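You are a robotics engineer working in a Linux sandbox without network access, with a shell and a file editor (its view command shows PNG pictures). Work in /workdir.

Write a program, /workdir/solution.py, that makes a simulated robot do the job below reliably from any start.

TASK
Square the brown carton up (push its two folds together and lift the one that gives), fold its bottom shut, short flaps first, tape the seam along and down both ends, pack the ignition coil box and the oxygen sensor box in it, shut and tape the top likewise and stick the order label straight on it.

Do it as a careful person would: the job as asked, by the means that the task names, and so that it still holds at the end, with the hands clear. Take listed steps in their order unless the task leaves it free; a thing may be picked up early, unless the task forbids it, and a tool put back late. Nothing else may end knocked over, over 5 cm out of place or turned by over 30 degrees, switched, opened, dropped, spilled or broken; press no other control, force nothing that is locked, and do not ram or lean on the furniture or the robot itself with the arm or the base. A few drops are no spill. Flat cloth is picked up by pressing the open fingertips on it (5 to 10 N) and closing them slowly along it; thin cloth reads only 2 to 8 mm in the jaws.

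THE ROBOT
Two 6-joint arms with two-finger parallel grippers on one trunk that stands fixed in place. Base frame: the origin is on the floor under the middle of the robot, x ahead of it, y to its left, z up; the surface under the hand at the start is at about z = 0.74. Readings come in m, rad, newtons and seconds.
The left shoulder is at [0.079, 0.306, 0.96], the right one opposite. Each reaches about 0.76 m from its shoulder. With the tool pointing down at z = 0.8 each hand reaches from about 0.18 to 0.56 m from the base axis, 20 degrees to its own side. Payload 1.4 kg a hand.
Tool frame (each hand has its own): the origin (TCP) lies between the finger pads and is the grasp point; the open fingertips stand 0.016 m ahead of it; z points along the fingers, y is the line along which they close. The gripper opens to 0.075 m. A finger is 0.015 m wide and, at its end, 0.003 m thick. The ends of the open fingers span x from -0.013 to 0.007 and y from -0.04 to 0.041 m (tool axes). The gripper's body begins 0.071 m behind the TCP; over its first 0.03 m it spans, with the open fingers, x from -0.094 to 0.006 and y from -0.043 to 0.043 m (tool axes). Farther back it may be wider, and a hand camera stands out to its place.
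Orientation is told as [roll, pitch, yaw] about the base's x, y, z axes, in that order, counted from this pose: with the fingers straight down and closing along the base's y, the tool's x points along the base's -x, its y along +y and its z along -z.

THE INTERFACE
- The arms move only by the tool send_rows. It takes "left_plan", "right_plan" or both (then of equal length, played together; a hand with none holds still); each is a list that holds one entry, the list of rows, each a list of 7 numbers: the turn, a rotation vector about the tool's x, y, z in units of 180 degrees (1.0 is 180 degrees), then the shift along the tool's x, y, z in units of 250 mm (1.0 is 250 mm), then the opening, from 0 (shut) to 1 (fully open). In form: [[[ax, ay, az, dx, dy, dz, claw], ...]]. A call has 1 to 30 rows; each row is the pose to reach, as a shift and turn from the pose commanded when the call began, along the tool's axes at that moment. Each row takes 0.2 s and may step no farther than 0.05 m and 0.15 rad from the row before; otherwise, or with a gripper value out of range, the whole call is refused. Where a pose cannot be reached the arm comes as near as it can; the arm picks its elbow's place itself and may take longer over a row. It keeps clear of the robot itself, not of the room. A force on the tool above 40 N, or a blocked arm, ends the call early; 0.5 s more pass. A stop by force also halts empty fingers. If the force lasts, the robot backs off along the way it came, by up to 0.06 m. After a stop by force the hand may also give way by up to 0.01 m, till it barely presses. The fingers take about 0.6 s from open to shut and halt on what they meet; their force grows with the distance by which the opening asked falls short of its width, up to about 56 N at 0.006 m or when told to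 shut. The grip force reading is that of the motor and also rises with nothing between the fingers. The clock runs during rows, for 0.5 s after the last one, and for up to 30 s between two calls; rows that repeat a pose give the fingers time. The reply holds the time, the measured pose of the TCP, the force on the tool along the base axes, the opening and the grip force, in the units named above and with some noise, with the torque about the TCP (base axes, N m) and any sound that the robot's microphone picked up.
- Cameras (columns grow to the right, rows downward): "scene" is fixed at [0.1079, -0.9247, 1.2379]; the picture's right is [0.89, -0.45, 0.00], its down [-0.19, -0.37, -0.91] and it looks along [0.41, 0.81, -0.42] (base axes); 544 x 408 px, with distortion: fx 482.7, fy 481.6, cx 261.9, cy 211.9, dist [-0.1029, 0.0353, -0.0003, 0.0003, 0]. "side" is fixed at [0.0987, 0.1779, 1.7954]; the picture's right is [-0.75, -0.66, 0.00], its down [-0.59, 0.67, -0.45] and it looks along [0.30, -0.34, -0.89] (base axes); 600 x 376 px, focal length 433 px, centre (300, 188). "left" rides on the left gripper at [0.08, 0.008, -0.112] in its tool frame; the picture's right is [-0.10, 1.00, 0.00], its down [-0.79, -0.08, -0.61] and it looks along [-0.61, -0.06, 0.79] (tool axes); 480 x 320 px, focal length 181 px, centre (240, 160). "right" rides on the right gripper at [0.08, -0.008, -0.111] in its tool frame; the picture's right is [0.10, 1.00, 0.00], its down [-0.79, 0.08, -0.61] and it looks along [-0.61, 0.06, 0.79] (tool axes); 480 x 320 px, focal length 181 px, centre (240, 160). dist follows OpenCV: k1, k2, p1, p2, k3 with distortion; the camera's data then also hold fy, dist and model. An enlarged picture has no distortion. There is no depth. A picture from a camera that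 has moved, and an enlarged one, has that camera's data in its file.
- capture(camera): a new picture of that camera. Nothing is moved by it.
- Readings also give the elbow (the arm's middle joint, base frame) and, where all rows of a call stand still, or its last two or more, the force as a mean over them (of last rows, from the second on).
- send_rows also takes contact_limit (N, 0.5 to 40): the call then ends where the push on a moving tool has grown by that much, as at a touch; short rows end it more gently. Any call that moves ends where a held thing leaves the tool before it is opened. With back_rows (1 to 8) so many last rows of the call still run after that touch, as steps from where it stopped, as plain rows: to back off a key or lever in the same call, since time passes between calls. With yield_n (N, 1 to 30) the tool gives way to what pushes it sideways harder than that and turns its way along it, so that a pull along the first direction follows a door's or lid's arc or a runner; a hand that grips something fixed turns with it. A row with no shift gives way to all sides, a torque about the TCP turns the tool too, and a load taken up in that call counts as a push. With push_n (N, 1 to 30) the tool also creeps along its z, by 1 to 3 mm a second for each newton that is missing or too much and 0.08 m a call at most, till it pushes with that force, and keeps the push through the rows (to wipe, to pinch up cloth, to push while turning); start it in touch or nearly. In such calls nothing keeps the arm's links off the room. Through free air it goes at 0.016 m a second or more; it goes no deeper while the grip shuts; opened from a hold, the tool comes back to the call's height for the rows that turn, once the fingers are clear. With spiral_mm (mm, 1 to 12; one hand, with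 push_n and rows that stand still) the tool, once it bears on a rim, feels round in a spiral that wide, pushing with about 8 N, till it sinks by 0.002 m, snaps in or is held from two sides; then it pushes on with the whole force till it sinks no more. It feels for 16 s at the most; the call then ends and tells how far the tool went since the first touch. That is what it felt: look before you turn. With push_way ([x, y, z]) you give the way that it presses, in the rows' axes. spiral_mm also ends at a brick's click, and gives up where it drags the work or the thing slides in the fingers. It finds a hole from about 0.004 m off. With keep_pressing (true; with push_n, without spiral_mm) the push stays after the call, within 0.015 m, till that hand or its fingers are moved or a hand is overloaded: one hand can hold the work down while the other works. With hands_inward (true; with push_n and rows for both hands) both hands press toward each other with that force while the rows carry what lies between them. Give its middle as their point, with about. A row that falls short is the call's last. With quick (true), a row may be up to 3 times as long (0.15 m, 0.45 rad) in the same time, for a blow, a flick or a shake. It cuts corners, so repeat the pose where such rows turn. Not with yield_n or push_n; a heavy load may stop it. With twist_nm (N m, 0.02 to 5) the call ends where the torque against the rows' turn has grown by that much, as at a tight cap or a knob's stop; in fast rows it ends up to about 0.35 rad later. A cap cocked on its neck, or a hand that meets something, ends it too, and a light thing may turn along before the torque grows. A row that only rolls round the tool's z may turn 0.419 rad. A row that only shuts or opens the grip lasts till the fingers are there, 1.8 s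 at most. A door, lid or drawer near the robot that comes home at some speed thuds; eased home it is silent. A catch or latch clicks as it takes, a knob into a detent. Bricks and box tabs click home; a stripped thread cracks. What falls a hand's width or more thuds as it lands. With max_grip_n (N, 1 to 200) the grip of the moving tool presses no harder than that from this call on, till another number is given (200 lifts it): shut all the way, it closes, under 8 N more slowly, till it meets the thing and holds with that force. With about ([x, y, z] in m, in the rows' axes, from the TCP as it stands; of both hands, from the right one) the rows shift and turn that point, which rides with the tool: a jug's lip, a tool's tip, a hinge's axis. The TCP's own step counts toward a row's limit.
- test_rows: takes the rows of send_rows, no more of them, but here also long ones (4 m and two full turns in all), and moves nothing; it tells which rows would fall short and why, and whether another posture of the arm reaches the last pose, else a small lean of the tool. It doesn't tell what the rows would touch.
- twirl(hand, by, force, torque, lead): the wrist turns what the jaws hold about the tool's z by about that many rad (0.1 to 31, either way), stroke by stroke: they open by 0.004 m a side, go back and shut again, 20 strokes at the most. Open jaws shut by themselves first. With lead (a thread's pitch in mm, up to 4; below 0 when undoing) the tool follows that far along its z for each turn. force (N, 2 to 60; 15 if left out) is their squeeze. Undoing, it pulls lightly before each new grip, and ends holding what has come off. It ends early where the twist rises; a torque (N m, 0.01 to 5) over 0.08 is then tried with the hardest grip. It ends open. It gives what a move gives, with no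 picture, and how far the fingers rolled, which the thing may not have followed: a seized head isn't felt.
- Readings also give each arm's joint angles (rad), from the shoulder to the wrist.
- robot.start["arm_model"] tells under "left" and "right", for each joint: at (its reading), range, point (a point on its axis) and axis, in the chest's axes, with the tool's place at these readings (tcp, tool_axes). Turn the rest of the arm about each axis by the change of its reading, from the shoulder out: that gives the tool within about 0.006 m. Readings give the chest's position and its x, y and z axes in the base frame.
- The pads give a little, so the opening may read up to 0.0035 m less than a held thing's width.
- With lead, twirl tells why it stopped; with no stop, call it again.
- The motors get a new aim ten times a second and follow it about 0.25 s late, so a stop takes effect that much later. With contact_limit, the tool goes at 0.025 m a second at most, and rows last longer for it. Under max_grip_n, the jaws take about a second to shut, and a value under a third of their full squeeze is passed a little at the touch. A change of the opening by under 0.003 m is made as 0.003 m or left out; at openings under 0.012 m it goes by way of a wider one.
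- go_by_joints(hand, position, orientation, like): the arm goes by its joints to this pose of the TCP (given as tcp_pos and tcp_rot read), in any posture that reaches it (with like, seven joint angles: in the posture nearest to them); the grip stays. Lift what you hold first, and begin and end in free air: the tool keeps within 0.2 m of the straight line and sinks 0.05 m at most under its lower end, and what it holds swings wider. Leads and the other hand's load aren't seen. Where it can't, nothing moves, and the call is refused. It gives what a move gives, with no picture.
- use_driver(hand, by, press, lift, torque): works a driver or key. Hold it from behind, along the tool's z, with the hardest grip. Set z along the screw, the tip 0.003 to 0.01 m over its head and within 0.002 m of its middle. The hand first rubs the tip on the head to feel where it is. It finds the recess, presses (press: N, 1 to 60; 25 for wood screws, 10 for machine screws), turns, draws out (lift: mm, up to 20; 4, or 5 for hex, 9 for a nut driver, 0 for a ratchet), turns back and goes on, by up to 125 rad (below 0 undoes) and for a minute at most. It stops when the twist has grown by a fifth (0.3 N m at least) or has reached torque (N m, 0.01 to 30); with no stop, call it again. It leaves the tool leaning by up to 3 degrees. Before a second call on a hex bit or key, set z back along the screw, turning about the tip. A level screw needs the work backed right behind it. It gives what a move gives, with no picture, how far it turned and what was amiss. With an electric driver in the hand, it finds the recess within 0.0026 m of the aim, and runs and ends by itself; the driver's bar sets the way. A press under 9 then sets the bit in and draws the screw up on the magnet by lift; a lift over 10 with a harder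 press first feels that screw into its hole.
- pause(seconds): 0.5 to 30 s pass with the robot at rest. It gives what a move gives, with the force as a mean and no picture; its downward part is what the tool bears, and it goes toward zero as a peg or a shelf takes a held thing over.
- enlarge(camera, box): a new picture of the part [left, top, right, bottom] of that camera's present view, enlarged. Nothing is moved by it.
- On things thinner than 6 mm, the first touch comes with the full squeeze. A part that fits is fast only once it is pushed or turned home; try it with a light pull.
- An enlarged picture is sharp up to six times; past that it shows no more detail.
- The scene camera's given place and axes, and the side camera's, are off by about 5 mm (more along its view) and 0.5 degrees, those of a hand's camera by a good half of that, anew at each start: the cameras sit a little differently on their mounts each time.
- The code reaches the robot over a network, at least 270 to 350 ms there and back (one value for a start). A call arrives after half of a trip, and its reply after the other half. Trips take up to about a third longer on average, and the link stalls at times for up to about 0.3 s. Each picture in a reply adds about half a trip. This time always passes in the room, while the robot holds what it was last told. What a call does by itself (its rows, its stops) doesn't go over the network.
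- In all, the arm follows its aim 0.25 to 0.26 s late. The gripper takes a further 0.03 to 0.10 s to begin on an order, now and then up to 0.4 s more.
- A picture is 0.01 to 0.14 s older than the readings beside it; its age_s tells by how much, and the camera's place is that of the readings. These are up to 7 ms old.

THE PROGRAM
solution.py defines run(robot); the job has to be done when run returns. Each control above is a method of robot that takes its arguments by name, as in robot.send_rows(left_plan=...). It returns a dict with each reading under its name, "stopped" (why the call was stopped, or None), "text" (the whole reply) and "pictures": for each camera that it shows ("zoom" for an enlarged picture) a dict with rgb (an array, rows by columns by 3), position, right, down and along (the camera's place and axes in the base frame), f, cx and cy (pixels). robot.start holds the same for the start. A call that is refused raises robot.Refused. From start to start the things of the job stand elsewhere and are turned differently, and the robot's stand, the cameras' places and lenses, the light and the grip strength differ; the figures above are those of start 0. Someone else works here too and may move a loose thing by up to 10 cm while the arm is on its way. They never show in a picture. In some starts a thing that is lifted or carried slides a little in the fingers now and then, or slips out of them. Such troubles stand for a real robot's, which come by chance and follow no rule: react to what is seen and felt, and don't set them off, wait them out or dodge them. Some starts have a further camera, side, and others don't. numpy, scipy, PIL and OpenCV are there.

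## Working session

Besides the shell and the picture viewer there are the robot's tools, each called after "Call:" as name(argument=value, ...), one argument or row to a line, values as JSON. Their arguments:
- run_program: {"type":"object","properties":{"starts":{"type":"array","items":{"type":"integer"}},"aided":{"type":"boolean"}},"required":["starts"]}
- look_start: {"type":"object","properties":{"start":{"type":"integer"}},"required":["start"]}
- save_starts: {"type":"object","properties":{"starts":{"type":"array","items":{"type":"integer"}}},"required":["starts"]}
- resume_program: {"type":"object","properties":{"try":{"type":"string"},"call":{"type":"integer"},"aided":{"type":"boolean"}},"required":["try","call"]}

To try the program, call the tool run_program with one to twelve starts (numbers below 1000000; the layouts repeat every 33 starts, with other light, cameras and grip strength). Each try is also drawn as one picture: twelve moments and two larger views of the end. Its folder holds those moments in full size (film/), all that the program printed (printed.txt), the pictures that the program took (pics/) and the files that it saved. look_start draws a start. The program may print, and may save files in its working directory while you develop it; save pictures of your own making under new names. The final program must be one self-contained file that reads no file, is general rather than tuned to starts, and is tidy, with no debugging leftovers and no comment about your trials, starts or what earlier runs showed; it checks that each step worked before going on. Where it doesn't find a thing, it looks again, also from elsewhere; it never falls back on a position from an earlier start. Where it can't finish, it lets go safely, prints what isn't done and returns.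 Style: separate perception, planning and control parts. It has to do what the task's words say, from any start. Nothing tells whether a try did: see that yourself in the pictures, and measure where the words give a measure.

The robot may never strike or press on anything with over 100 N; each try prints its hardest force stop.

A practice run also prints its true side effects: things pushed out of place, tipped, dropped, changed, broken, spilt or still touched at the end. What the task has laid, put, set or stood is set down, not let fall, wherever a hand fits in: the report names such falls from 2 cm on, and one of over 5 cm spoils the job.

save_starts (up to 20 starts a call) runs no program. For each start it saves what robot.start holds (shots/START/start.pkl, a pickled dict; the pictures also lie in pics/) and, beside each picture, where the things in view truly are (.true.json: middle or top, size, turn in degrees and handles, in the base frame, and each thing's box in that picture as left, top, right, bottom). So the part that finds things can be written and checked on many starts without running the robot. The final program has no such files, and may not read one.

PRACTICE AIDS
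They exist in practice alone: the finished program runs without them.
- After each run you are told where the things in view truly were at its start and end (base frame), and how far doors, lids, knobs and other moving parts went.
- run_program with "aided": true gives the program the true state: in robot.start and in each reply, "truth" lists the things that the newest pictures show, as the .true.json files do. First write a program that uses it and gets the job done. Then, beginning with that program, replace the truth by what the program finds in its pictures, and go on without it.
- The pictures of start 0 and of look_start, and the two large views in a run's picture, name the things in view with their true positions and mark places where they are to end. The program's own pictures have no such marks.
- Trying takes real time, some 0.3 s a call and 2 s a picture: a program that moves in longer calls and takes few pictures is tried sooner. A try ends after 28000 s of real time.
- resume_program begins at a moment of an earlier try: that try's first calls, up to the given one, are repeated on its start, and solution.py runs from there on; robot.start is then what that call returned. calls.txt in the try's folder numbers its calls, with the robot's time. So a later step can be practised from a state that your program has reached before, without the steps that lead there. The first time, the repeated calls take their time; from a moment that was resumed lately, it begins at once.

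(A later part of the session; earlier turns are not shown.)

```bash
cd /workdir && cat src/a_geom.py src/b_things.py
```

```text
import contextlib
import itertools
import math

import numpy as np
import cv2
from scipy.spatial.transform import Rotation
from scipy.linalg import block_diag
from scipy.spatial.distance import cdist

DOWN = np.diag([-1.0, 1.0, -1.0])
X, Y, Z = np.eye(3)
rad = math.radians


def vec(*a):
    return np.array(a, float)


def unit(v):
    v = np.asarray(v, float)
    return v / np.linalg.norm(v)


def rot(axis, angle):
    return Rotation.from_rotvec(unit(axis) * angle).as_matrix()


def rotvec(R):
    return Rotation.from_matrix(R).as_rotvec()


def from_rotvec(v):
    return Rotation.from_rotvec(v).as_matrix()


def wrap(a, period=2 * math.pi):
    return (a + period / 2) % period - period / 2


def pose(R, p):
    T = np.eye(4)
    T[:3, :3] = R
    T[:3, 3] = p
    return T


def inv(T):
    return pose(T[:3, :3].T, -T[:3, :3].T @ T[:3, 3])


def apply(T, P):
    return np.asarray(P, float) @ T[:3, :3].T + T[:3, 3]


def shifted(T, d):
    return pose(T[:3, :3], T[:3, 3] + np.asarray(d, float))


def blend(A, B, s):
    R = A[:3, :3] @ from_rotvec(s * rotvec(A[:3, :3].T @ B[:3, :3]))
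    return pose(R, A[:3, 3] * (1 - s) + B[:3, 3] * s)


def gap(A, B):
    return (np.linalg.norm(A[:3, 3] - B[:3, 3]),
            np.linalg.norm(rotvec(A[:3, :3].T @ B[:3, :3])))


def tool_axes(z, x_hint):
    """Tool orientation with the fingers along z and the camera's side towards x_hint."""
    z = unit(z)
    x = unit(np.asarray(x_hint, float) - z * np.dot(x_hint, z))
    return np.column_stack([x, np.cross(z, x), z])


def from_rpy(rpy):
    return Rotation.from_euler('xyz', rpy).as_matrix() @ DOWN


def to_rpy(R):
    return Rotation.from_matrix(R @ DOWN.T).as_euler('xyz')


class Kinematics:
    """Closed-form kinematics of one arm; its measures come from the robot's own arm model."""
    USED = [0, 1, 3, 4, 5, 6]

    def __init__(self, model, chest):
        at = np.array(model['at'])[self.USED]
        point = np.array(model['point'])[self.USED] + chest
        self.range = np.array(model['range'])[self.USED]
        self.mirror = float(np.sign(model['axis'][0][2]))
        self.base = vec(point[0][0], point[0][1], point[1][2])
        self.offset = np.linalg.norm((point[1] - point[0])[:2])
        self.upper = np.linalg.norm(point[2] - point[1])
        self.fore = np.linalg.norm(point[3] - point[2])
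        plane = rot(Z, self.mirror * at[0])
        fore = plane.T @ (point[3] - point[2])
        self.fore_angle = math.atan2(fore[0], fore[2]) - at[1] - at[2]
        self.range[2, 0] = 0.2 - self.fore_angle
        pitch = at[1] + at[2] + at[3]
        link = plane @ vec(math.sin(pitch), 0, math.cos(pitch))
        self.link = float(np.dot(point[4] - point[3], link))
        centre = point[3] + link * self.link
        self.tool = np.array(model['tool_axes']) @ (np.array(model['tcp']) + chest - centre)

    def chain(self, q):
        """Shoulder, elbow, wrist and wrist centre, the tool's axes and the TCP, for one posture or many."""
        q = np.asarray(q)
        yaw, pitch = self.mirror * q[..., 0], q[..., 1:4].sum(-1)
        out = np.stack([np.cos(yaw), np.sin(yaw), 0 * yaw], -1)
        points = [self.base + out * self.offset]
        for length, a in ((self.upper, q[..., 1]), (self.fore, q[..., 1] + q[..., 2] + self.fore_angle), (self.link, pitch)):
            points.append(points[-1] + length * (out * np.sin(a)[..., None] + Z * np.cos(a)[..., None]))
        wrist = Rotation.from_euler('ZYX', np.stack([yaw, pitch - math.pi, self.mirror * (math.pi / 2 - q[..., 4])], -1))
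        R = wrist.as_matrix() @ DOWN @ Rotation.from_rotvec(self.mirror * q[..., 5:6] * Z).as_matrix()
        return points, R, points[-1] + R @ self.tool

    def fk(self, q):
        return pose(*self.chain(q)[1:])

    def ik(self, T):
        """Joint angles for a tool pose, and their least distance from a limit (below 0: out of reach)."""
        R = T[:3, :3]
        w = T[:3, 3] - R @ self.tool - self.base
        yaw = math.atan2(w[1], w[0])
        c, s = math.cos(yaw), math.sin(yaw)
        M = np.array([[c, s, 0], [-s, c, 0], [0, 0, 1]]) @ R
        zx, zy, zz = M[:, 2]
        bend = math.asin(max(-1, min(1, zy)))
        pitch = math.atan2(zx, zz) % (2 * math.pi)
        x0 = vec(math.cos(pitch), 0, -math.sin(pitch))
        roll = math.atan2(-np.dot(x0, M[:, 1]), np.dot(x0, M[:, 0]))
        r = math.hypot(w[0], w[1]) - self.offset - self.link * math.sin(pitch)
        h = w[2] - self.link * math.cos(pitch)
        d = math.hypot(r, h)
        cosine = (d * d - self.upper ** 2 - self.fore ** 2) / (2 * self.upper * self.fore)
        elbow = math.acos(max(-1, min(1, cosine)))
        shoulder = math.atan2(r, h) - math.atan2(self.fore * math.sin(elbow), self.upper + self.fore * math.cos(elbow))
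        q = vec(self.mirror * yaw, shoulder, elbow - self.fore_angle, 0, math.pi / 2 - self.mirror * bend, self.mirror * roll)
        q[3] = wrap(pitch - q[1] - q[2])
        return q, self.margin(q) - max(0, cosine - 1)

    def margin(self, q):
        return min(np.min(q - self.range[:, 0]), np.min(self.range[:, 1] - q))

    def jacobian(self, q, at=None):
        """Rows: the shift of a point on the tool (else the TCP) and the tool's turn, for a small turn of each joint."""
        points, R, tcp = self.chain(q)
        plane = rot(Z, self.mirror * q[0])
        bend_axis = -self.mirror * plane @ rot(Y, q[1] + q[2] + q[3] - math.pi) @ X
        axes = np.array([self.mirror * Z, plane[:, 1], plane[:, 1], plane[:, 1], bend_axis, self.mirror * R[:, 2]])
        return np.hstack([np.cross(axes, (tcp if at is None else at) - [self.base, *points, points[3]]), axes]).T

    def weight(self, q):
        """The torque of the arm's own weight at each joint."""
        (shoulder, elbow, wrist, centre), R, tcp = self.chain(q)
        middles = np.array([(shoulder + elbow) / 2, (elbow + wrist) / 2, (wrist + centre) / 2, centre, tcp + R @ (-0.035, 0, -0.09)])
        forces = np.outer((1.4, 1.0, 0.45, 0.4, 0.7), -9.81 * Z)
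        return np.tril(np.hstack([forces, np.cross(middles - tcp, forces)]) @ self.jacobian(q), 1).sum(0)


TABLE = 0.74


def flat_pose(x, y, yaw, z=TABLE):
    return pose(rot(Z, yaw), (x, y, z))


def yaw_of(T):
    return math.atan2(T[1, 0], T[0, 0])


class Prism:
    """A convex part of one colour: an outline in x and y, between two heights."""

    def __init__(self, outline, low, high, colour):
        ring, n = np.array(outline, float), len(outline)
        self.colour = colour
        self.corners = np.vstack([np.c_[ring, np.full(n, z)] for z in (low, high)])
        side = np.roll(ring, -1, 0) - ring
        normals = np.c_[side[:, 1], -side[:, 0], np.zeros(n)] / np.linalg.norm(side, axis=1)[:, None]
        self.normals = np.vstack([normals, -Z, Z])
        self.offsets = np.r_[(normals[:, :2] * ring).sum(1), -low, high]
        self.edges = [e for i in range(n) for e in ((i, (i + 1) % n, i, n), (n + i, n + (i + 1) % n, i, n + 1), (i, n + i, (i - 1) % n, i))]

    def hit(self, origin, rays):
        """The distance at which each ray enters the part, and the normal there."""
        slope = rays @ self.normals.T
        with np.errstate(divide='ignore', invalid='ignore'):
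            t = (self.offsets - self.normals @ origin) / slope
        near = np.where(slope < 0, t, -np.inf)
        enter, leave = near.max(1), np.where(slope >= 0, t, np.inf).min(1)
        return np.where((enter < leave) & (enter > 0), enter, np.inf), self.normals[near.argmax(1)]


def slab(x, y, z, colour):
    return Prism([(x[0], y[0]), (x[1], y[0]), (x[1], y[1]), (x[0], y[1])], *z, colour)


def disc(centre, radius, z, colour):
    a = np.arange(20) * math.pi / 10
    return Prism(np.c_[np.cos(a), np.sin(a)] * radius * 1.008 + centre[:2], *z, colour)


def both(a):
    return -a, a


class Block:
    """A box that the arms have to keep clear of."""

    def __init__(self, T, low, high):
        low, high = vec(*low), vec(*high)
        self.T, self.half = pose(T[:3, :3], apply(T, (low + high) / 2)), (high - low) / 2

    def distance(self, P):
        d = np.abs((P - self.T[:3, 3]) @ self.T[:3, :3]) - self.half
        return np.linalg.norm(np.maximum(d, 0), axis=-1) + np.minimum(d.max(-1), 0)


TRUNK_PARTS = [slab((-0.3, 0.17), both(0.43), (0.79, 0.856), 'dark'), slab((-0.09, -0.01), both(0.04), (0, 1.6), 'dark')]
TRUNK = [Block(np.eye(4), part.corners.min(0), part.corners.max(0)) for part in TRUNK_PARTS]


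class Thing:
    """Parts at a place on the table; the state begins with x, y and yaw."""
    yaws = range(-75, 76, 15)

    def __init__(self, name, parts, state=(0, 0, 0)):
        self.name, self.parts, self.state = name, parts, vec(*state)

    def poses(self, state):
        return [flat_pose(*state)] * len(self.parts)

    def spread(self, shift, turn):
        return [shift, shift, turn]

    @property
    def frame(self):
        return flat_pose(*self.state[:3])

    def put(self, T):
        self.state = np.r_[T[:2, 3], yaw_of(T), self.state[3:]]

    def corners(self):
        return [apply(T, part.corners) for T, part in zip(self.poses(self.state), self.parts)]

    def block(self):
        P = apply(inv(self.frame), np.vstack(self.corners()))
        return Block(self.frame, P.min(0) * (1, 1, 0), P.max(0))


class Item(Thing):
    yaws = range(-90, 90, 15)

    def __init__(self, name, size, colour, weight):
        super().__init__(name, [slab(both(size[0] / 2), both(size[1] / 2), (0, size[2]), colour)])
        self.size, self.width, self.weight, self.squeeze = size, size[1], weight, 25
        self.middle, self.handle = vec(0, 0, size[2] / 2), vec(0, 0, size[2] - 0.01)
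        self.balls = np.array([(x, 0, size[2] / 2, 0.62 * size[1]) for x in np.linspace(*both(size[0] / 2 - 0.018), 5)])


class Gun(Thing):
    """The tape gun, lying on its side with the nose along x."""
    ROLL, ROLLER = vec(0.035, 0.0075, 0.029), vec(0.1415, -0.0505, 0.029)
    width, weight, squeeze = 0.022, 4.7, 200
    middle, handle = vec(0.02, 0, 0.029), vec(-0.055, -0.0125, 0.029)
    balls = np.array([(*ROLL, 0.06), (0.1, -0.02, 0.029, 0.04), (0.138, -0.045, 0.029, 0.033)]
                     + [(x, -0.0125, 0.029, 0.023) for x in (-0.06, -0.1, -0.14)])

    def __init__(self):
        super().__init__('tape gun', [disc(self.ROLL, 0.038, (0.003, 0.055), 'red'), disc(self.ROLL, 0.055, (0.005, 0.053), 'brown'),
                                      slab((-0.1535, -0.02), (-0.0235, -0.0015), (0.012, 0.046), 'red')])


class Feeder(Thing):
    """The label, whose near end juts out, and the feeder on which it lies."""
    HEIGHT = 0.075

    def __init__(self):
        super().__init__('order label', [label_part(self.HEIGHT), slab((-0.018, 0.092), both(0.06), (0, self.HEIGHT - 0.001), 'dark')])


def label_part(height):
    return slab(both(0.05), both(0.032), (height, height + 0.0004), 'white')


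class Leaflet(Thing):
    """A sheet that leans back from the middle of its lower edge."""
    LEAN = pose(rot(Y, rad(30)), 0)
    yaws = range(-30, 31, 10)

    def __init__(self):
        super().__init__('leaflet', [slab((0, 0.001), both(0.21), (0, 0.305), 'white')])

    def poses(self, state):
        return [flat_pose(*state) @ self.LEAN]

    def block(self):
        return Block(self.frame @ self.LEAN, (0, -0.21, 0), (0.1, 0.21, 0.305))


class Lifted(Thing):
    """A thing near a pose in space; the state is its shift and turn from there, about one of its points."""

    def __init__(self, thing, T, about):
        super().__init__(thing.name, thing.parts, [0] * 6)
        self.T, self.about = T, pose(np.eye(3), about)

    def poses(self, state):
        return [self.T @ self.about @ pose(from_rotvec(state[3:]), state[:3]) @ inv(self.about)] * len(self.parts)


LENGTH, WIDTH, HEIGHT, FLAP, BOARD = 0.21, 0.15, 0.101, 0.075, 0.0035
FRONT, RIGHT, BACK, LEFT = range(4)


def panels(opening, first, second):
    """Poses of the four walls and of the flaps at both ends, about the middle of the tube, whose axis is z.

    The long walls run along y. In a wall's frame y points outward; in a flap's frame z runs from its crease.
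    """
    across = vec(math.sin(opening), -math.cos(opening), 0) * WIDTH / 2
    folds = [-across + Y * LENGTH / 2, -across - Y * LENGTH / 2, across - Y * LENGTH / 2, across + Y * LENGTH / 2]
    walls, flaps = [], [[], []]
    for i in range(4):
        along = unit(folds[i] - folds[(i + 1) % 4])
        out = np.cross(Z, along)
        walls.append(pose(np.column_stack([along, out, Z]), (folds[i] + folds[(i + 1) % 4]) / 2 + out * BOARD / 2))
        for end, sign, angles in ((0, 1, first), (1, -1, second)):
            c, s = math.cos(angles[i]), math.sin(angles[i])
            hinge = np.array([[sign, 0, 0], [0, c, -s], [0, sign * s, sign * c]])
            flaps[end].append(walls[i] @ pose(hinge, Z * sign * (HEIGHT / 2 - BOARD * (i % 2))))
    return walls + flaps[0] + flaps[1]


class Carton(Thing):
    """State: x, y, yaw, the tube's opening angle, and the angles of the front, right, back and left flap at work."""
    LYING, BOTTOM_UP, UPRIGHT = range(3)
    yaws = range(-75, 91, 15)

    def __init__(self):
        spans = [LENGTH / 2, WIDTH / 2] * 2
        walls = [slab(both(w), both(BOARD / 2), both(HEIGHT / 2 - BOARD * (i % 2)), 'brown') for i, w in enumerate(spans)]
        flaps = [slab(both(w - 0.003), both(BOARD / 2), (0, FLAP), 'brown') for w in spans]
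        super().__init__('carton', walls + flaps * 2, (0, 0, 0, rad(2), 0, 0, 0, 0))
        self.stance = self.LYING

    def body(self, state):
        """The frame of the tube; the flaps at work are at its +z end."""
        if self.stance == self.LYING:
            middle = vec(0, -WIDTH / 2 * (math.cos(state[3]) - 1), BOARD + WIDTH / 2 * math.sin(state[3]))
            return flat_pose(*state[:3]) @ pose(np.column_stack([Z, Y, -X]), middle)
        return flat_pose(*state[:3], TABLE + HEIGHT / 2 + (FLAP if self.stance == self.BOTTOM_UP else BOARD / 2))

    def poses(self, state):
        body = self.body(state)
        return [body @ T for T in panels(state[3], state[4:], [math.pi / 2 * (self.stance == self.UPRIGHT)] * 4)]

    def spread(self, shift, turn, opening=0.0, flaps=(0, 0, 0, 0)):
        return [shift, shift, turn, opening, *flaps]

    @property
    def opening(self):
        return math.degrees(self.state[3])

    @property
    def flaps(self):
        return np.degrees(self.state[4:])

    @property
    def top(self):
        return self.body(self.state) @ pose(np.eye(3), Z * HEIGHT / 2)

    def crease(self, side):
        """The frame at the middle of a flap's crease, with x pointing into the tube."""
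        return self.poses(self.state)[side] @ pose(rot(Z, -math.pi / 2), Z * (HEIGHT / 2 - BOARD * (side % 2)))
```

```bash
cd /workdir && cat src/c_vision.py
```

```text
def ramp_up(v, low, high):
    return np.clip((v - low) / (high - low), 0, 1)


def sample(image, U):
    U = np.clip(U, -9, 9999).astype(np.float32)
    if not U.size:
        return np.zeros(U.shape[:-1], np.float32)
    flat = U.reshape(len(U), -1, 2)
    return cv2.remap(image, flat[..., 0], flat[..., 1], cv2.INTER_LINEAR, borderMode=cv2.BORDER_CONSTANT).reshape(U.shape[:-1])


def grid(x, y, step, z):
    return np.stack(np.meshgrid(np.arange(x[0], x[1] + 1e-6, step), np.arange(y[0], y[1] + 1e-6, step), z), -1)[:, :, 0]


class Picture:
    """A picture with its camera's pose, its colours and the depth of what hides the view."""

    def __init__(self, data, camera):
        self.camera, self.rgb, self.arm, self.grey = camera, data['rgb'], None, None
        u, _, v = np.linalg.svd(np.column_stack([data['right'], data['down'], data['along']]))
        self.told = self.T = pose(u @ v, data['position'])
        self.focal = vec(data['f'], data.get('fy', data['f']))
        self.centre = vec(data['cx'], data['cy']) - 0.5
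        self.dist = data.get('dist', [0] * 5)
        self.size = self.rgb.shape[1::-1]
        r, g, b = cv2.split(np.log(cv2.GaussianBlur(self.rgb.astype(np.float32), (0, 0), 0.6) + 12))
        self.light, self.warm, self.green = (r + g + b) / 3, r - b, g - (r + b) / 2
        self.free = np.full(self.light.shape, 9, np.float32)
        self.maps = {}

    def bend(self, x, y):
        k1, k2, p1, p2, k3 = self.dist
        r = np.minimum(x * x + y * y, 1.5)
        g = 1 + k1 * r + k2 * r * r + k3 * r ** 3
        return np.stack([x * g + 2 * p1 * x * y + p2 * (r + 2 * x * x), y * g + p1 * (r + 2 * y * y) + 2 * p2 * x * y], -1)

    def project(self, P, T=None):
        T = self.T if T is None else T
        C = (np.asarray(P) - T[:3, 3]) @ T[:3, :3]
        depth = np.maximum(C[..., 2], 0.005)
        return self.bend(C[..., 0] / depth, C[..., 1] / depth) * self.focal + self.centre

    def rays(self, U):
        want = p = (U - self.centre) / self.focal
        for _ in range(3):
            p = p + want - self.bend(p[..., 0], p[..., 1])
        D = np.concatenate([p, np.ones_like(p[..., :1])], -1) @ self.T[:3, :3].T
        return D / np.linalg.norm(D, axis=-1, keepdims=True)

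    def range_to(self, P):
        return np.linalg.norm(P - self.T[:3, 3], axis=-1)

    def shows(self, P):
        return sample(self.free, self.project(P)) > self.range_to(P)

    def hide(self, balls):
        """Notes how far the view reaches before it meets the trunk or one of these balls."""
        w, h = self.size[0] // 4, self.size[1] // 4
        U = (np.stack(np.meshgrid(np.arange(w), np.arange(h)), -1) + 0.5) * self.size / (w, h) - 0.5
        rays, offset = self.rays(U.reshape(-1, 2)), balls[:, :3] - self.T[:3, 3]
        along = rays @ offset.T
        inside = balls[:, 3] ** 2 - (offset ** 2).sum(1) + along ** 2
        depth = np.where((inside > 0) & (along > 0), along - np.sqrt(np.abs(inside)), 9).min(-1)
        depth = np.min([depth] + [part.hit(self.T[:3, 3], rays)[0] for part in TRUNK_PARTS], 0).reshape(h, w).astype(np.float32)
        self.free = cv2.erode(cv2.resize(depth, self.size, interpolation=cv2.INTER_NEAREST), np.ones((5, 5)),
                              borderType=cv2.BORDER_CONSTANT, borderValue=0)

    def table_colour(self):
        """Brightness and hue of the commonest colour where the table lies, if enough of it shows."""
        P = grid((0.33, 0.7), (-0.6, 0.35), 0.01, TABLE).reshape(-1, 3)
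        U = self.project(P[self.shows(P)])
        if len(U) < 50:
            return []
        C = np.column_stack([sample(c, U) for c in (self.light, self.warm, self.green)])
        C = C[(C[:, 0] > np.percentile(C[:, 0], 80) - 0.6) & (np.abs(C[:, 1] - 0.06) < 0.22) & (np.abs(C[:, 2] - 0.01) < 0.06)]
        return [np.median(C[C[:, 1] < np.percentile(C[:, 1], 15) + 0.1], 0)] if len(C) >= 200 else []

    def colour(self, name):
        """How much each pixel looks like that colour, from 0 to 1."""
        if name not in self.maps:
            light, warm, green = self.light - self.grey[0], self.warm - self.grey[1], self.green - self.grey[2]
            plain = ramp_up(np.abs(warm), 0.25, 0.15) * ramp_up(np.abs(green), 0.12, 0.06)
            self.maps[name] = {
                'brown': lambda: ramp_up(warm, 0.09, 0.24) * ramp_up(green / np.maximum(warm, 0.2), -0.2, -0.1),
                'red': lambda: ramp_up(warm / 2 - green, 0.12, 0.32) * ramp_up(green / np.maximum(warm, 0.2), -0.1, -0.25),
                'blue': lambda: ramp_up(-warm, 0.12, 0.32) * ramp_up(green + warm / 2, 0.05, -0.03),
                'green': lambda: ramp_up(green - np.abs(warm) / 5, 0.04, 0.15),
                'white': lambda: ramp_up(light, 0.05, 0.25) * plain,
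                'dark': lambda: ramp_up(light, -0.15, -0.4) * plain,
            }[name]().astype(np.float32)
        return self.maps[name]


def nudged(T, twist):
    return pose(from_rotvec(twist[3:]) @ T[:3, :3], T[:3, 3] + twist[:3])


def first_hit(picture, U, parts, poses):
    """For each pixel: the distance to the nearest part, its index and its normal."""
    rays, eye = picture.rays(U), picture.T[:3, 3]
    hits = [part.hit((eye - T[:3, 3]) @ T[:3, :3], rays @ T[:3, :3]) for part, T in zip(parts, poses)]
    depth = np.array([d for d, _ in hits])
    index, each = depth.argmin(0), np.arange(len(U))
    return depth[index, each], index, np.array([n @ T[:3, :3].T for (_, n), T in zip(hits, poses)])[index, each]


class Edges:
    """Points on the edges of the parts that a picture should show."""

    def __init__(self, picture, parts, poses, unseen_too=False):
        self.picture, rows = picture, []
        for k, (part, T) in enumerate(zip(parts, poses)):
            eye = (picture.T[:3, 3] - T[:3, 3]) @ T[:3, :3]
            facing = part.normals @ eye > part.offsets
            for a, b, f, g in part.edges:
                if facing[f] != facing[g] or (facing[f] and part.normals[f] @ part.normals[g] < 0.5):
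                    A, B = part.corners[a], part.corners[b]
                    sweep = np.cross(unit(A - eye), unit(B - eye))
                    count = int(min(np.linalg.norm(sweep) * picture.focal[0] / 6, np.linalg.norm(B - A) / 0.007) + 0.5)
                    out = T[:3, :3] @ unit(sweep) * np.sign(sweep @ (A - part.corners.mean(0)) + 1e-12)
                    rows += [(k, *(A + (B - A) * (i + 0.5) / count), *out) for i in range(count)]
        rows = np.array(rows).reshape(-1, 7)
        self.part, self.local, self.out = rows[:, 0].astype(int), rows[:, 1:4], rows[:, 4:]
        P = self.points(poses)
        self.U, self.depth = picture.project(P), picture.range_to(P)
        self.normal = picture.project(P + self.out * 1e-4) - self.U
        self.normal /= np.linalg.norm(self.normal, axis=1, keepdims=True) + 1e-12
        (d0, _, _), (d1, k1, n1), (d2, k2, n2) = (first_hit(picture, self.U + s * self.normal, parts, poses) for s in (-0.01, -1.3, 1.3))
        colours = np.array([part.colour for part in parts])
        self.colour = colours[self.part]
        self.outline = np.isinf(d2) | (colours[k2] != self.colour)
        d3, k3, _ = first_hit(picture, self.U + 4 * self.normal, parts, poses)
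        step = self.outline | ((n1 * n2).sum(1) < 0.95) | (np.minimum(d2, 9) - self.depth > 0.02)
        self.outline &= np.isinf(d3) | (colours[k3] != self.colour)
        keep = (d0 > self.depth - 0.002) & step & (unseen_too | picture.shows(P))
        for name in ('part', 'local', 'out', 'U', 'depth', 'normal', 'colour', 'outline'):
            setattr(self, name, getattr(self, name)[keep])

    def points(self, poses):
        T = np.array(poses)[self.part]
        return np.einsum('nij,nj->ni', T[:, :3, :3], self.local) + T[:, :3, 3]

    def offsets(self, poses, camera):
        return ((self.picture.project(self.points(poses), camera) - self.U) * self.normal).sum(1)

    def evidence(self, reach):
        """How much the picture looks like each edge, pixel by pixel across it."""
        picture, k = self.picture, np.arange(-reach, reach + 1)[None, :, None]
        if not len(self.U):
            return np.zeros((0, 2 * reach + 1), np.float32)
        line = self.U[:, None] + k * self.normal[:, None]
        beside = self.normal[:, None, ::-1] * (1.5, -1.5)

        def profile(image, kernel):
            return cv2.filter2D(sum(sample(image, line + s * beside) for s in (-1, 0, 1)) / 3, -1, np.float32([kernel]))
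        slope = np.abs(profile(picture.light, (1, 0, -1)))
        peak = slope / (slope + 0.05) * (slope / (cv2.dilate(slope, np.ones((1, 3))) + 1e-6)) ** 3 * ramp_up(slope, 0.01, 0.03)
        score = 0.6 * peak
        for name in set(self.colour):
            step = np.clip(profile(picture.colour(name), (0.2, 0.3, 0.5, 0, -0.5, -0.3, -0.2)), 0, 1)
            rows = self.outline & (self.colour == name)
            score[rows] = (step ** 2 * (0.6 + 0.6 * peak) + 0.2 * peak)[rows]
        return score * (sample(picture.free, line) > self.depth[:, None])


def settle(J, evidence, prior, mean, starts, widths):
    """From each start, the change that draws the edges onto the evidence; gives the best and its information."""
    reach = evidence.shape[1] // 2
    k, rows = np.arange(-reach, reach + 1, dtype=np.float32), np.arange(len(J))
    trust = min(0.6, 120 / max(len(J), 1))
    for width in widths:
        kernel = np.exp(-0.5 * (k[np.abs(k) <= 3 * width + 1] / width) ** 2)[None]
        mass, moment = (cv2.filter2D(e, -1, kernel, borderType=cv2.BORDER_CONSTANT) for e in (evidence, evidence * k))
        for _ in range(4):
            at = np.clip(starts @ J.T + reach, 0, 2 * reach - 1e-3)
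            i, part = at.astype(int), at % 1
            m, s = (t[rows, i] * (1 - part) + t[rows, i + 1] * part for t in (mass, moment))
            weight = trust * m / (m + 0.3 + 0.1 * width) / max(width / 2, 0.8) ** 2
            information = (J.T * weight[:, None]) @ J + prior
            starts = np.linalg.solve(information, ((weight * s / (m + 1e-9)) @ J + prior @ mean)[..., None])[..., 0]
    score = trust * np.log1p(m / 0.4).sum(1) - 0.5 * (((starts - mean) @ prior) * (starts - mean)).sum(1)
    return starts[score.argmax()], information[score.argmax()]


def fit(things, spreads, pictures, doubt):
    """Moves the things' states and the cameras until the edges match.

    doubt is the covariance of the cameras' poses. Gives the cameras' twists, the covariance of states and
    twists, and for each thing and picture how many points of the outline were found and how many sought.
    """
    parts = [part for thing in things for part in thing.parts]
    owner = np.concatenate([[i] * len(thing.parts) for i, thing in enumerate(things)])
    cuts = np.cumsum([len(thing.state) for thing in things])
    first, cameras = np.concatenate([thing.state for thing in things]), [p.T for p in pictures]
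    covariance = block_diag(np.diag(np.maximum(np.concatenate(spreads), 1e-5) ** 2), doubt)
    prior, root, n = np.linalg.inv(covariance), np.linalg.cholesky(covariance), cuts[-1]

    def posed(x):
        return [T for thing, state in zip(things, np.split(first + x[:n], cuts)) for T in thing.poses(state)]

    def aimed(x):
        return [nudged(T, twist) for T, twist in zip(cameras, x[n:].reshape(-1, 6))]
    x, rng = np.zeros(len(prior)), np.random.default_rng(0)
    for scatter, count, widths in ((1, 40, (12, 7, 4, 2.5)), (0.4, 16, (6, 3, 1.5)), (0, 1, (2, 1.2)), (0, 1, (1,))):
        poses = posed(x)
        for picture, T in zip(pictures, aimed(x)):
            picture.T = T
        edges = [Edges(picture, parts, poses) for picture in pictures]
        J = []
        for i, step in enumerate(np.eye(len(x)) * 1e-4):
            moved = posed(x + step) if i < n else poses
            J.append(np.concatenate([e.offsets(moved, T) for e, T in zip(edges, aimed(x + step))]) / 1e-4)
        J = np.array(J).T
        if len(J) < 10:
            return np.zeros(len(doubt)), covariance, np.zeros((2, len(things), len(pictures)))
        reach = int(min(110, 8 + 3 * widths[0] + 2.5 * scatter * np.median(np.linalg.norm(J @ root, axis=1))))
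        evidence = np.vstack([e.evidence(reach) for e in edges])
        starts = rng.normal(size=(count, len(x))) @ root.T * scatter * np.linspace(0, 1.5, count)[:, None]
        change, information = settle(J, evidence, prior, -x, starts, widths)
        x = x + change
    for thing, state in zip(things, np.split(first + x[:n], cuts)):
        thing.state = state
    for picture, T in zip(pictures, aimed(x)):
        picture.T = T
    found = evidence[:, reach - 2:reach + 3].max(1) > 0.25
    counts = np.zeros((2, len(things), len(pictures)))
    for i, (e, hits) in enumerate(zip(edges, np.split(found, np.cumsum([len(e.U) for e in edges])))):
        counts[..., i] = [np.bincount(owner[e.part], weights, len(things)) for weights in (e.outline & hits, e.outline)]
    return x[n:], np.linalg.inv(information), counts


def likely_places(thing, pictures, count=3):
    """Places over the table where a patch of the first part's colour and size shows."""
    corners = thing.corners()
    patch = np.vstack([c for c, part in zip(corners, thing.parts) if isinstance(thing, Carton) or part is thing.parts[0]])
    P = grid((0.12, 0.95), (-0.85, 0.5), 0.01, patch[:, 2].mean())
    seen = [p.shows(P) for p in pictures]
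    share = sum(sample(p.colour(thing.parts[0].colour), p.project(P)) * s for p, s in zip(pictures, seen)) / (sum(seen) + 0.5)
    size = np.linalg.norm(patch[:, :2].std(0)) / 0.025
    blob = cv2.GaussianBlur(share ** 2, (0, 0), size) - cv2.GaussianBlur(share ** 2, (0, 0), 2 * size)
    peaks = np.where(blob >= cv2.dilate(blob, np.ones((11, 11))), blob, -1).ravel()
    return P.reshape(-1, 3)[np.argsort(-peaks)[:count], :2], apply(inv(thing.frame), patch.mean(0))


def search(thing, pictures):
    """Puts the thing where its outline fits the pictures best, anywhere on the table."""
    places, middle = likely_places(thing, pictures)
    margin = 0.03 * np.linalg.norm(np.ptp(np.vstack(thing.corners()), axis=0)) + 0.003
    shifts = grid(both(5 * margin), both(5 * margin), margin, 0).reshape(-1, 1, 3)
    best = -np.inf, thing.state
    for place in places:
        for yaw in np.radians(thing.yaws):
            state = np.r_[place - (rot(Z, yaw) @ middle)[:2], yaw, thing.state[3:]]
            poses, score = thing.poses(state), np.zeros(len(shifts))
            for picture in (p for p in pictures if p.shows(vec(*place, TABLE + middle[2]) + 2 * shifts).any()):
                edges = Edges(picture, thing.parts, poses, unseen_too=True)
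                chosen = np.flatnonzero(edges.outline)[::edges.outline.sum() // 50 + 1]
                for name in set(edges.colour[chosen]):
                    rows = chosen[edges.colour[chosen] == name]
                    P, out = edges.points(poses)[rows] + shifts, edges.out[rows] * margin
                    inside, outside = (sample(picture.colour(name), picture.project(P + s * out)) for s in (-1, 1))
                    score += ((inside - outside * 0.8 - 0.1) * picture.shows(P)).sum(1) / len(chosen)
            if score.max() > best[0]:
                state[:2] += shifts[score.argmax(), 0, :2]
                best = score.max(), state
    thing.state = best[1]


def table_edge(pictures, things):
    """The table's near edge as a frame whose x points onto the table: the nearest clear line before the things."""
    along = np.arange(-0.6, 0.35, 0.01)
    depths, slopes = np.arange(0.12, 0.42, 0.002), np.arange(-0.3, 0.3, 0.005)
    P = grid((-0.1, 0.64), (along[0], along[-1]), 0.002, TABLE)
    votes, seen = 0, 0.3
    for picture in pictures:
        U, shown = picture.project(P), cv2.erode(picture.shows(P).astype(np.float32), np.ones((3, 15)))
        slope = sum(np.abs(cv2.filter2D(cv2.blur(sample(c, U), (1, 5)), -1, np.float32([(-1, -1, 0, 1, 1)]))) * w
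                    for c, w in ((picture.light, 1), (picture.warm, 2)))
        slope = np.maximum(slope - cv2.blur(slope, (21, 1)), 0)
        votes, seen = votes + cv2.dilate(slope / (slope + 0.06), np.ones((1, 3))) * shown, seen + shown
    votes = (votes / seen)[::5].astype(np.float32)
    lines = depths[:, None, None] + slopes[:, None] * along
    support = votes[np.arange(len(along)), np.round((lines + 0.1) / 0.002).astype(int)].mean(-1)
    for thing in things:
        support *= depths[:, None] + slopes * thing.state[1] < thing.state[0] - 0.02
    i, j = np.unravel_index((support * (1 + 3 * depths[:, None])).argmax(), support.shape)
    return flat_pose(depths[i], 0, -math.atan(slopes[j]))


class Calibration:
    """A Kalman filter for how far the arms and the cameras truly lie from their readings."""
    OFFSET, DRIFT, FLEX, BASE, MOUNT = slice(0, 6), slice(6, 12), slice(12, 14), slice(14, 17), slice(17, 23)
    ARM_DOUBT = [rad(1.8)] * 6 + [rad(0.15)] * 6 + [0.0003, 0.0015] + [0.005] * 3 + [0.002] * 3 + [rad(0.3)] * 3
    CAMERA_DOUBT = [0.006] * 3 + [rad(0.5)] * 3
    NOISE = [0.0007] * 3 + [rad(0.12)] * 3
    GIVE = vec(0.0012, 0.007)

    def __init__(self):
        self.where = {'left': np.arange(23), 'right': 23 + np.arange(23), 'scene': 46 + np.arange(6), 'side': 52 + np.arange(6)}
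        self.first = np.square(self.ARM_DOUBT * 2 + self.CAMERA_DOUBT * 2)
        self.x, self.P = 0 * self.first, np.diag(self.first)

    def of(self, name):
        return self.x[self.where[name]]

    def joint_errors(self, side, torque):
        x = self.of(side)
        return x[self.OFFSET] + x[self.DRIFT] + np.repeat(self.GIVE + x[self.FLEX], 3) * torque

    def base_error(self, side):
        return self.of(side)[self.BASE]

    def forget(self, side, travel):
        """The part of an arm's error that belongs to its posture fades as the joints travel."""
        keep = np.ones(len(self.x))
        keep[self.where[side][self.DRIFT]] = math.exp(-travel / 2)
        self.x, self.P = self.x * keep, self.P * np.outer(keep, keep) + np.diag(self.first * (1 - keep ** 2))

    def aim(self, picture):
        """Gives the picture its camera's likeliest pose, and tells how that depends on the errors."""
        x, H = self.of(picture.camera), np.zeros((6, len(self.x)))
        if picture.arm is None:
            picture.T, slopes = nudged(picture.told, x), np.eye(6)
        else:
            kin, q, torque = picture.arm
            true = q + self.joint_errors(picture.camera, torque)
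            T = shifted(kin.fk(true) @ inv(kin.fk(q)) @ picture.told, x[self.BASE])
            J, axes = kin.jacobian(true, T[:3, 3]), np.kron(np.eye(2), T[:3, :3])
            picture.T = nudged(T, axes @ x[self.MOUNT])
            slopes = np.hstack([J, J, (J * torque).reshape(6, 2, 3).sum(2), np.eye(6, 3), axes])
        H[:, self.where[picture.camera]] = slopes
        return H

    def doubt(self, H):
        return H @ self.P @ H.T + np.diag(np.square(self.NOISE * (len(H) // 6)))

    def learn(self, H, twists, covariance):
        doubt = self.doubt(H)
        gain = self.P @ H.T @ np.linalg.inv(doubt)
        self.x, self.P = self.x + gain @ twists, self.P + gain @ (covariance - doubt) @ gain.T

    def learn_mount(self, side, point, ray):
        """A point of the gripper, given in its camera's frame, was seen along this ray."""
        H, across = np.zeros((3, len(self.x))), np.eye(3) - np.outer(ray, ray)
        H[:, self.where[side][self.MOUNT]] = across @ np.hstack([np.eye(3), np.cross(np.eye(3), point).T])
        gain = self.P @ H.T @ np.linalg.inv(H @ self.P @ H.T + 0.0004 ** 2 * np.eye(3))
        self.x, self.P = self.x + gain @ (across @ point - H @ self.x), self.P - gain @ H @ self.P


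def fingertip(picture, tip, root):
    """The pixel at the end of the dark finger that runs from root to about tip, if it stands out."""
    tip, root = picture.project([tip, root])
    way, length = unit(tip - root), np.linalg.norm(tip - root)
    dark, bright = sample(picture.light, np.array([root, tip + way * length / 2]))
    regions = cv2.connectedComponents((picture.light < np.logaddexp(dark, bright) - math.log(2)).astype(np.uint8))[1]
    U = np.argwhere(regions == regions[int(root[1]), int(root[0])])[:, ::-1]
    U = U[np.linalg.norm(U - tip, axis=1) < 1.1 * length]
    end = U[U @ way > (U @ way).max() - 1.5].mean(0)
    return end if bright - dark > 0.4 and np.linalg.norm(end - tip) < 0.4 * length else None


class Eyes:
    """Takes pictures, finds the things in them and keeps the calibration up to date."""

    def __init__(self, robot, hands, calibration):
        self.robot, self.hands, self.calibration = robot, {hand.side: hand for hand in hands}, calibration
        self.first = {name: Picture(data, name) for name, data in robot.start['pictures'].items()}
        self.mounts = {side: inv(hand.kin.fk(hand.q)) @ self.first[side].told for side, hand in self.hands.items()}
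        self.fixed = [name for name in self.first if name not in self.hands]
        self.greys = {name: [] for name in self.first}

    def place(self, picture):
        """Sets the camera's pose, and marks what the arms hide."""
        hand = self.hands.get(picture.camera)
        picture.arm = hand and (hand.kin, hand.kin.ik(picture.told @ inv(self.mounts[hand.side]))[0], hand.torque)
        self.calibration.aim(picture)
        balls = []
        for other in self.hands.values():
            P, r = arm_balls(other.kin, other.kin.ik(other.pose)[0][None], hand_balls(other.width))
            balls.append(np.c_[P[0], r][:-3] if other is hand else np.c_[P[0], r + 0.01])
        picture.hide(np.vstack(balls))
        return picture

    def preview(self, camera):
        """A stand-in for the picture that the camera would take now."""
        picture, hand = self.first[camera], self.hands.get(camera)
        if hand:
            picture.told = hand.kin.fk(hand.q) @ self.mounts[camera]
        return self.place(picture)

    def picture(self, camera, around=None):
        """A new picture; with points given, an enlarged one that holds them."""
        if around is None:
            picture = self.place(Picture(self.robot.capture(camera=camera)['pictures'][camera], camera))
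            self.greys[camera] += picture.table_colour()
        else:
            preview = self.preview(camera)
            U = preview.project(around)
            low = np.clip(U.min(0), 0, np.subtract(preview.size, 40))
            box = [int(v) for v in (*low, *np.clip(U.max(0), low + 40, preview.size))]
            picture = self.place(Picture(self.robot.enlarge(camera=camera, box=box)['pictures']['zoom'], camera))
        greys = self.greys[camera] or [(np.median(picture.light), 0.05, 0.01)]
        picture.grey = np.r_[greys[-1][0], np.median(greys, 0)[1:]]
        return picture

    def pictures(self, thing, most=3):
        """New pictures from the cameras that have the best view of the thing."""
        def worth(camera):
            return Edges(self.preview(camera), thing.parts, thing.poses(thing.state)).outline.sum()
        worths = {camera: worth(camera) for camera in self.first}
        cameras = [*self.hands, *sorted(self.fixed, key=worths.get, reverse=True)]
        return [self.picture(camera) for camera in [c for c in cameras if worths[c] >= 0.3 * max(worths.values())][:most]]

    def match(self, things, spreads, pictures):
        """Fits the things to the pictures, without those that disagree; tells whether they were found."""
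        states, pictures = [thing.state for thing in things], list(pictures)
        while pictures:
            H = np.vstack([self.calibration.aim(picture) for picture in pictures])
            twists, covariance, (found, sought) = fit(things, spreads, pictures, self.calibration.doubt(H))
            by_picture = (found.sum(0) + 4) / (sought.sum(0) + 6)
            if by_picture.min() > 0.5 and all(found.sum(1) > 0.5 * sought.sum(1) + 3):
                self.calibration.learn(H, twists, covariance[-len(H):, -len(H):])
                return True
            for thing, state in zip(things, states):
                thing.state = state
            if by_picture.max() < 0.75:
                break
            del pictures[by_picture.argmin()]
        return False

    def find(self, thing, pictures):
        """Searches the whole table for the thing."""
        state = thing.state
        for picture in pictures:
            self.calibration.aim(picture)
        search(thing, pictures)
        if self.match([thing], [thing.spread(0.015, 0.15)], pictures):
            return True
        thing.state = state
        return False

    def measure_mount(self, hand):
        """Learns from the open fingertips how the camera sits on the hand."""
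        T = hand.kin.fk(hand.q)
        picture = self.picture(hand.side, apply(hand.pose, [(0.004, y, z) for y in both(0.055) for z in (-0.03, 0.06)]))
        picture.T = picture.told
        for y in both(hand.width / 2 + 0.002):
            tip, root = apply(T, [(0.004, y, 0.016), (0.004, y, -0.016)])
            pixel = fingertip(picture, tip, root)
            if pixel is not None:
                self.calibration.learn_mount(hand.side, apply(inv(picture.T), tip), picture.rays(pixel) @ picture.T[:3, :3])
```

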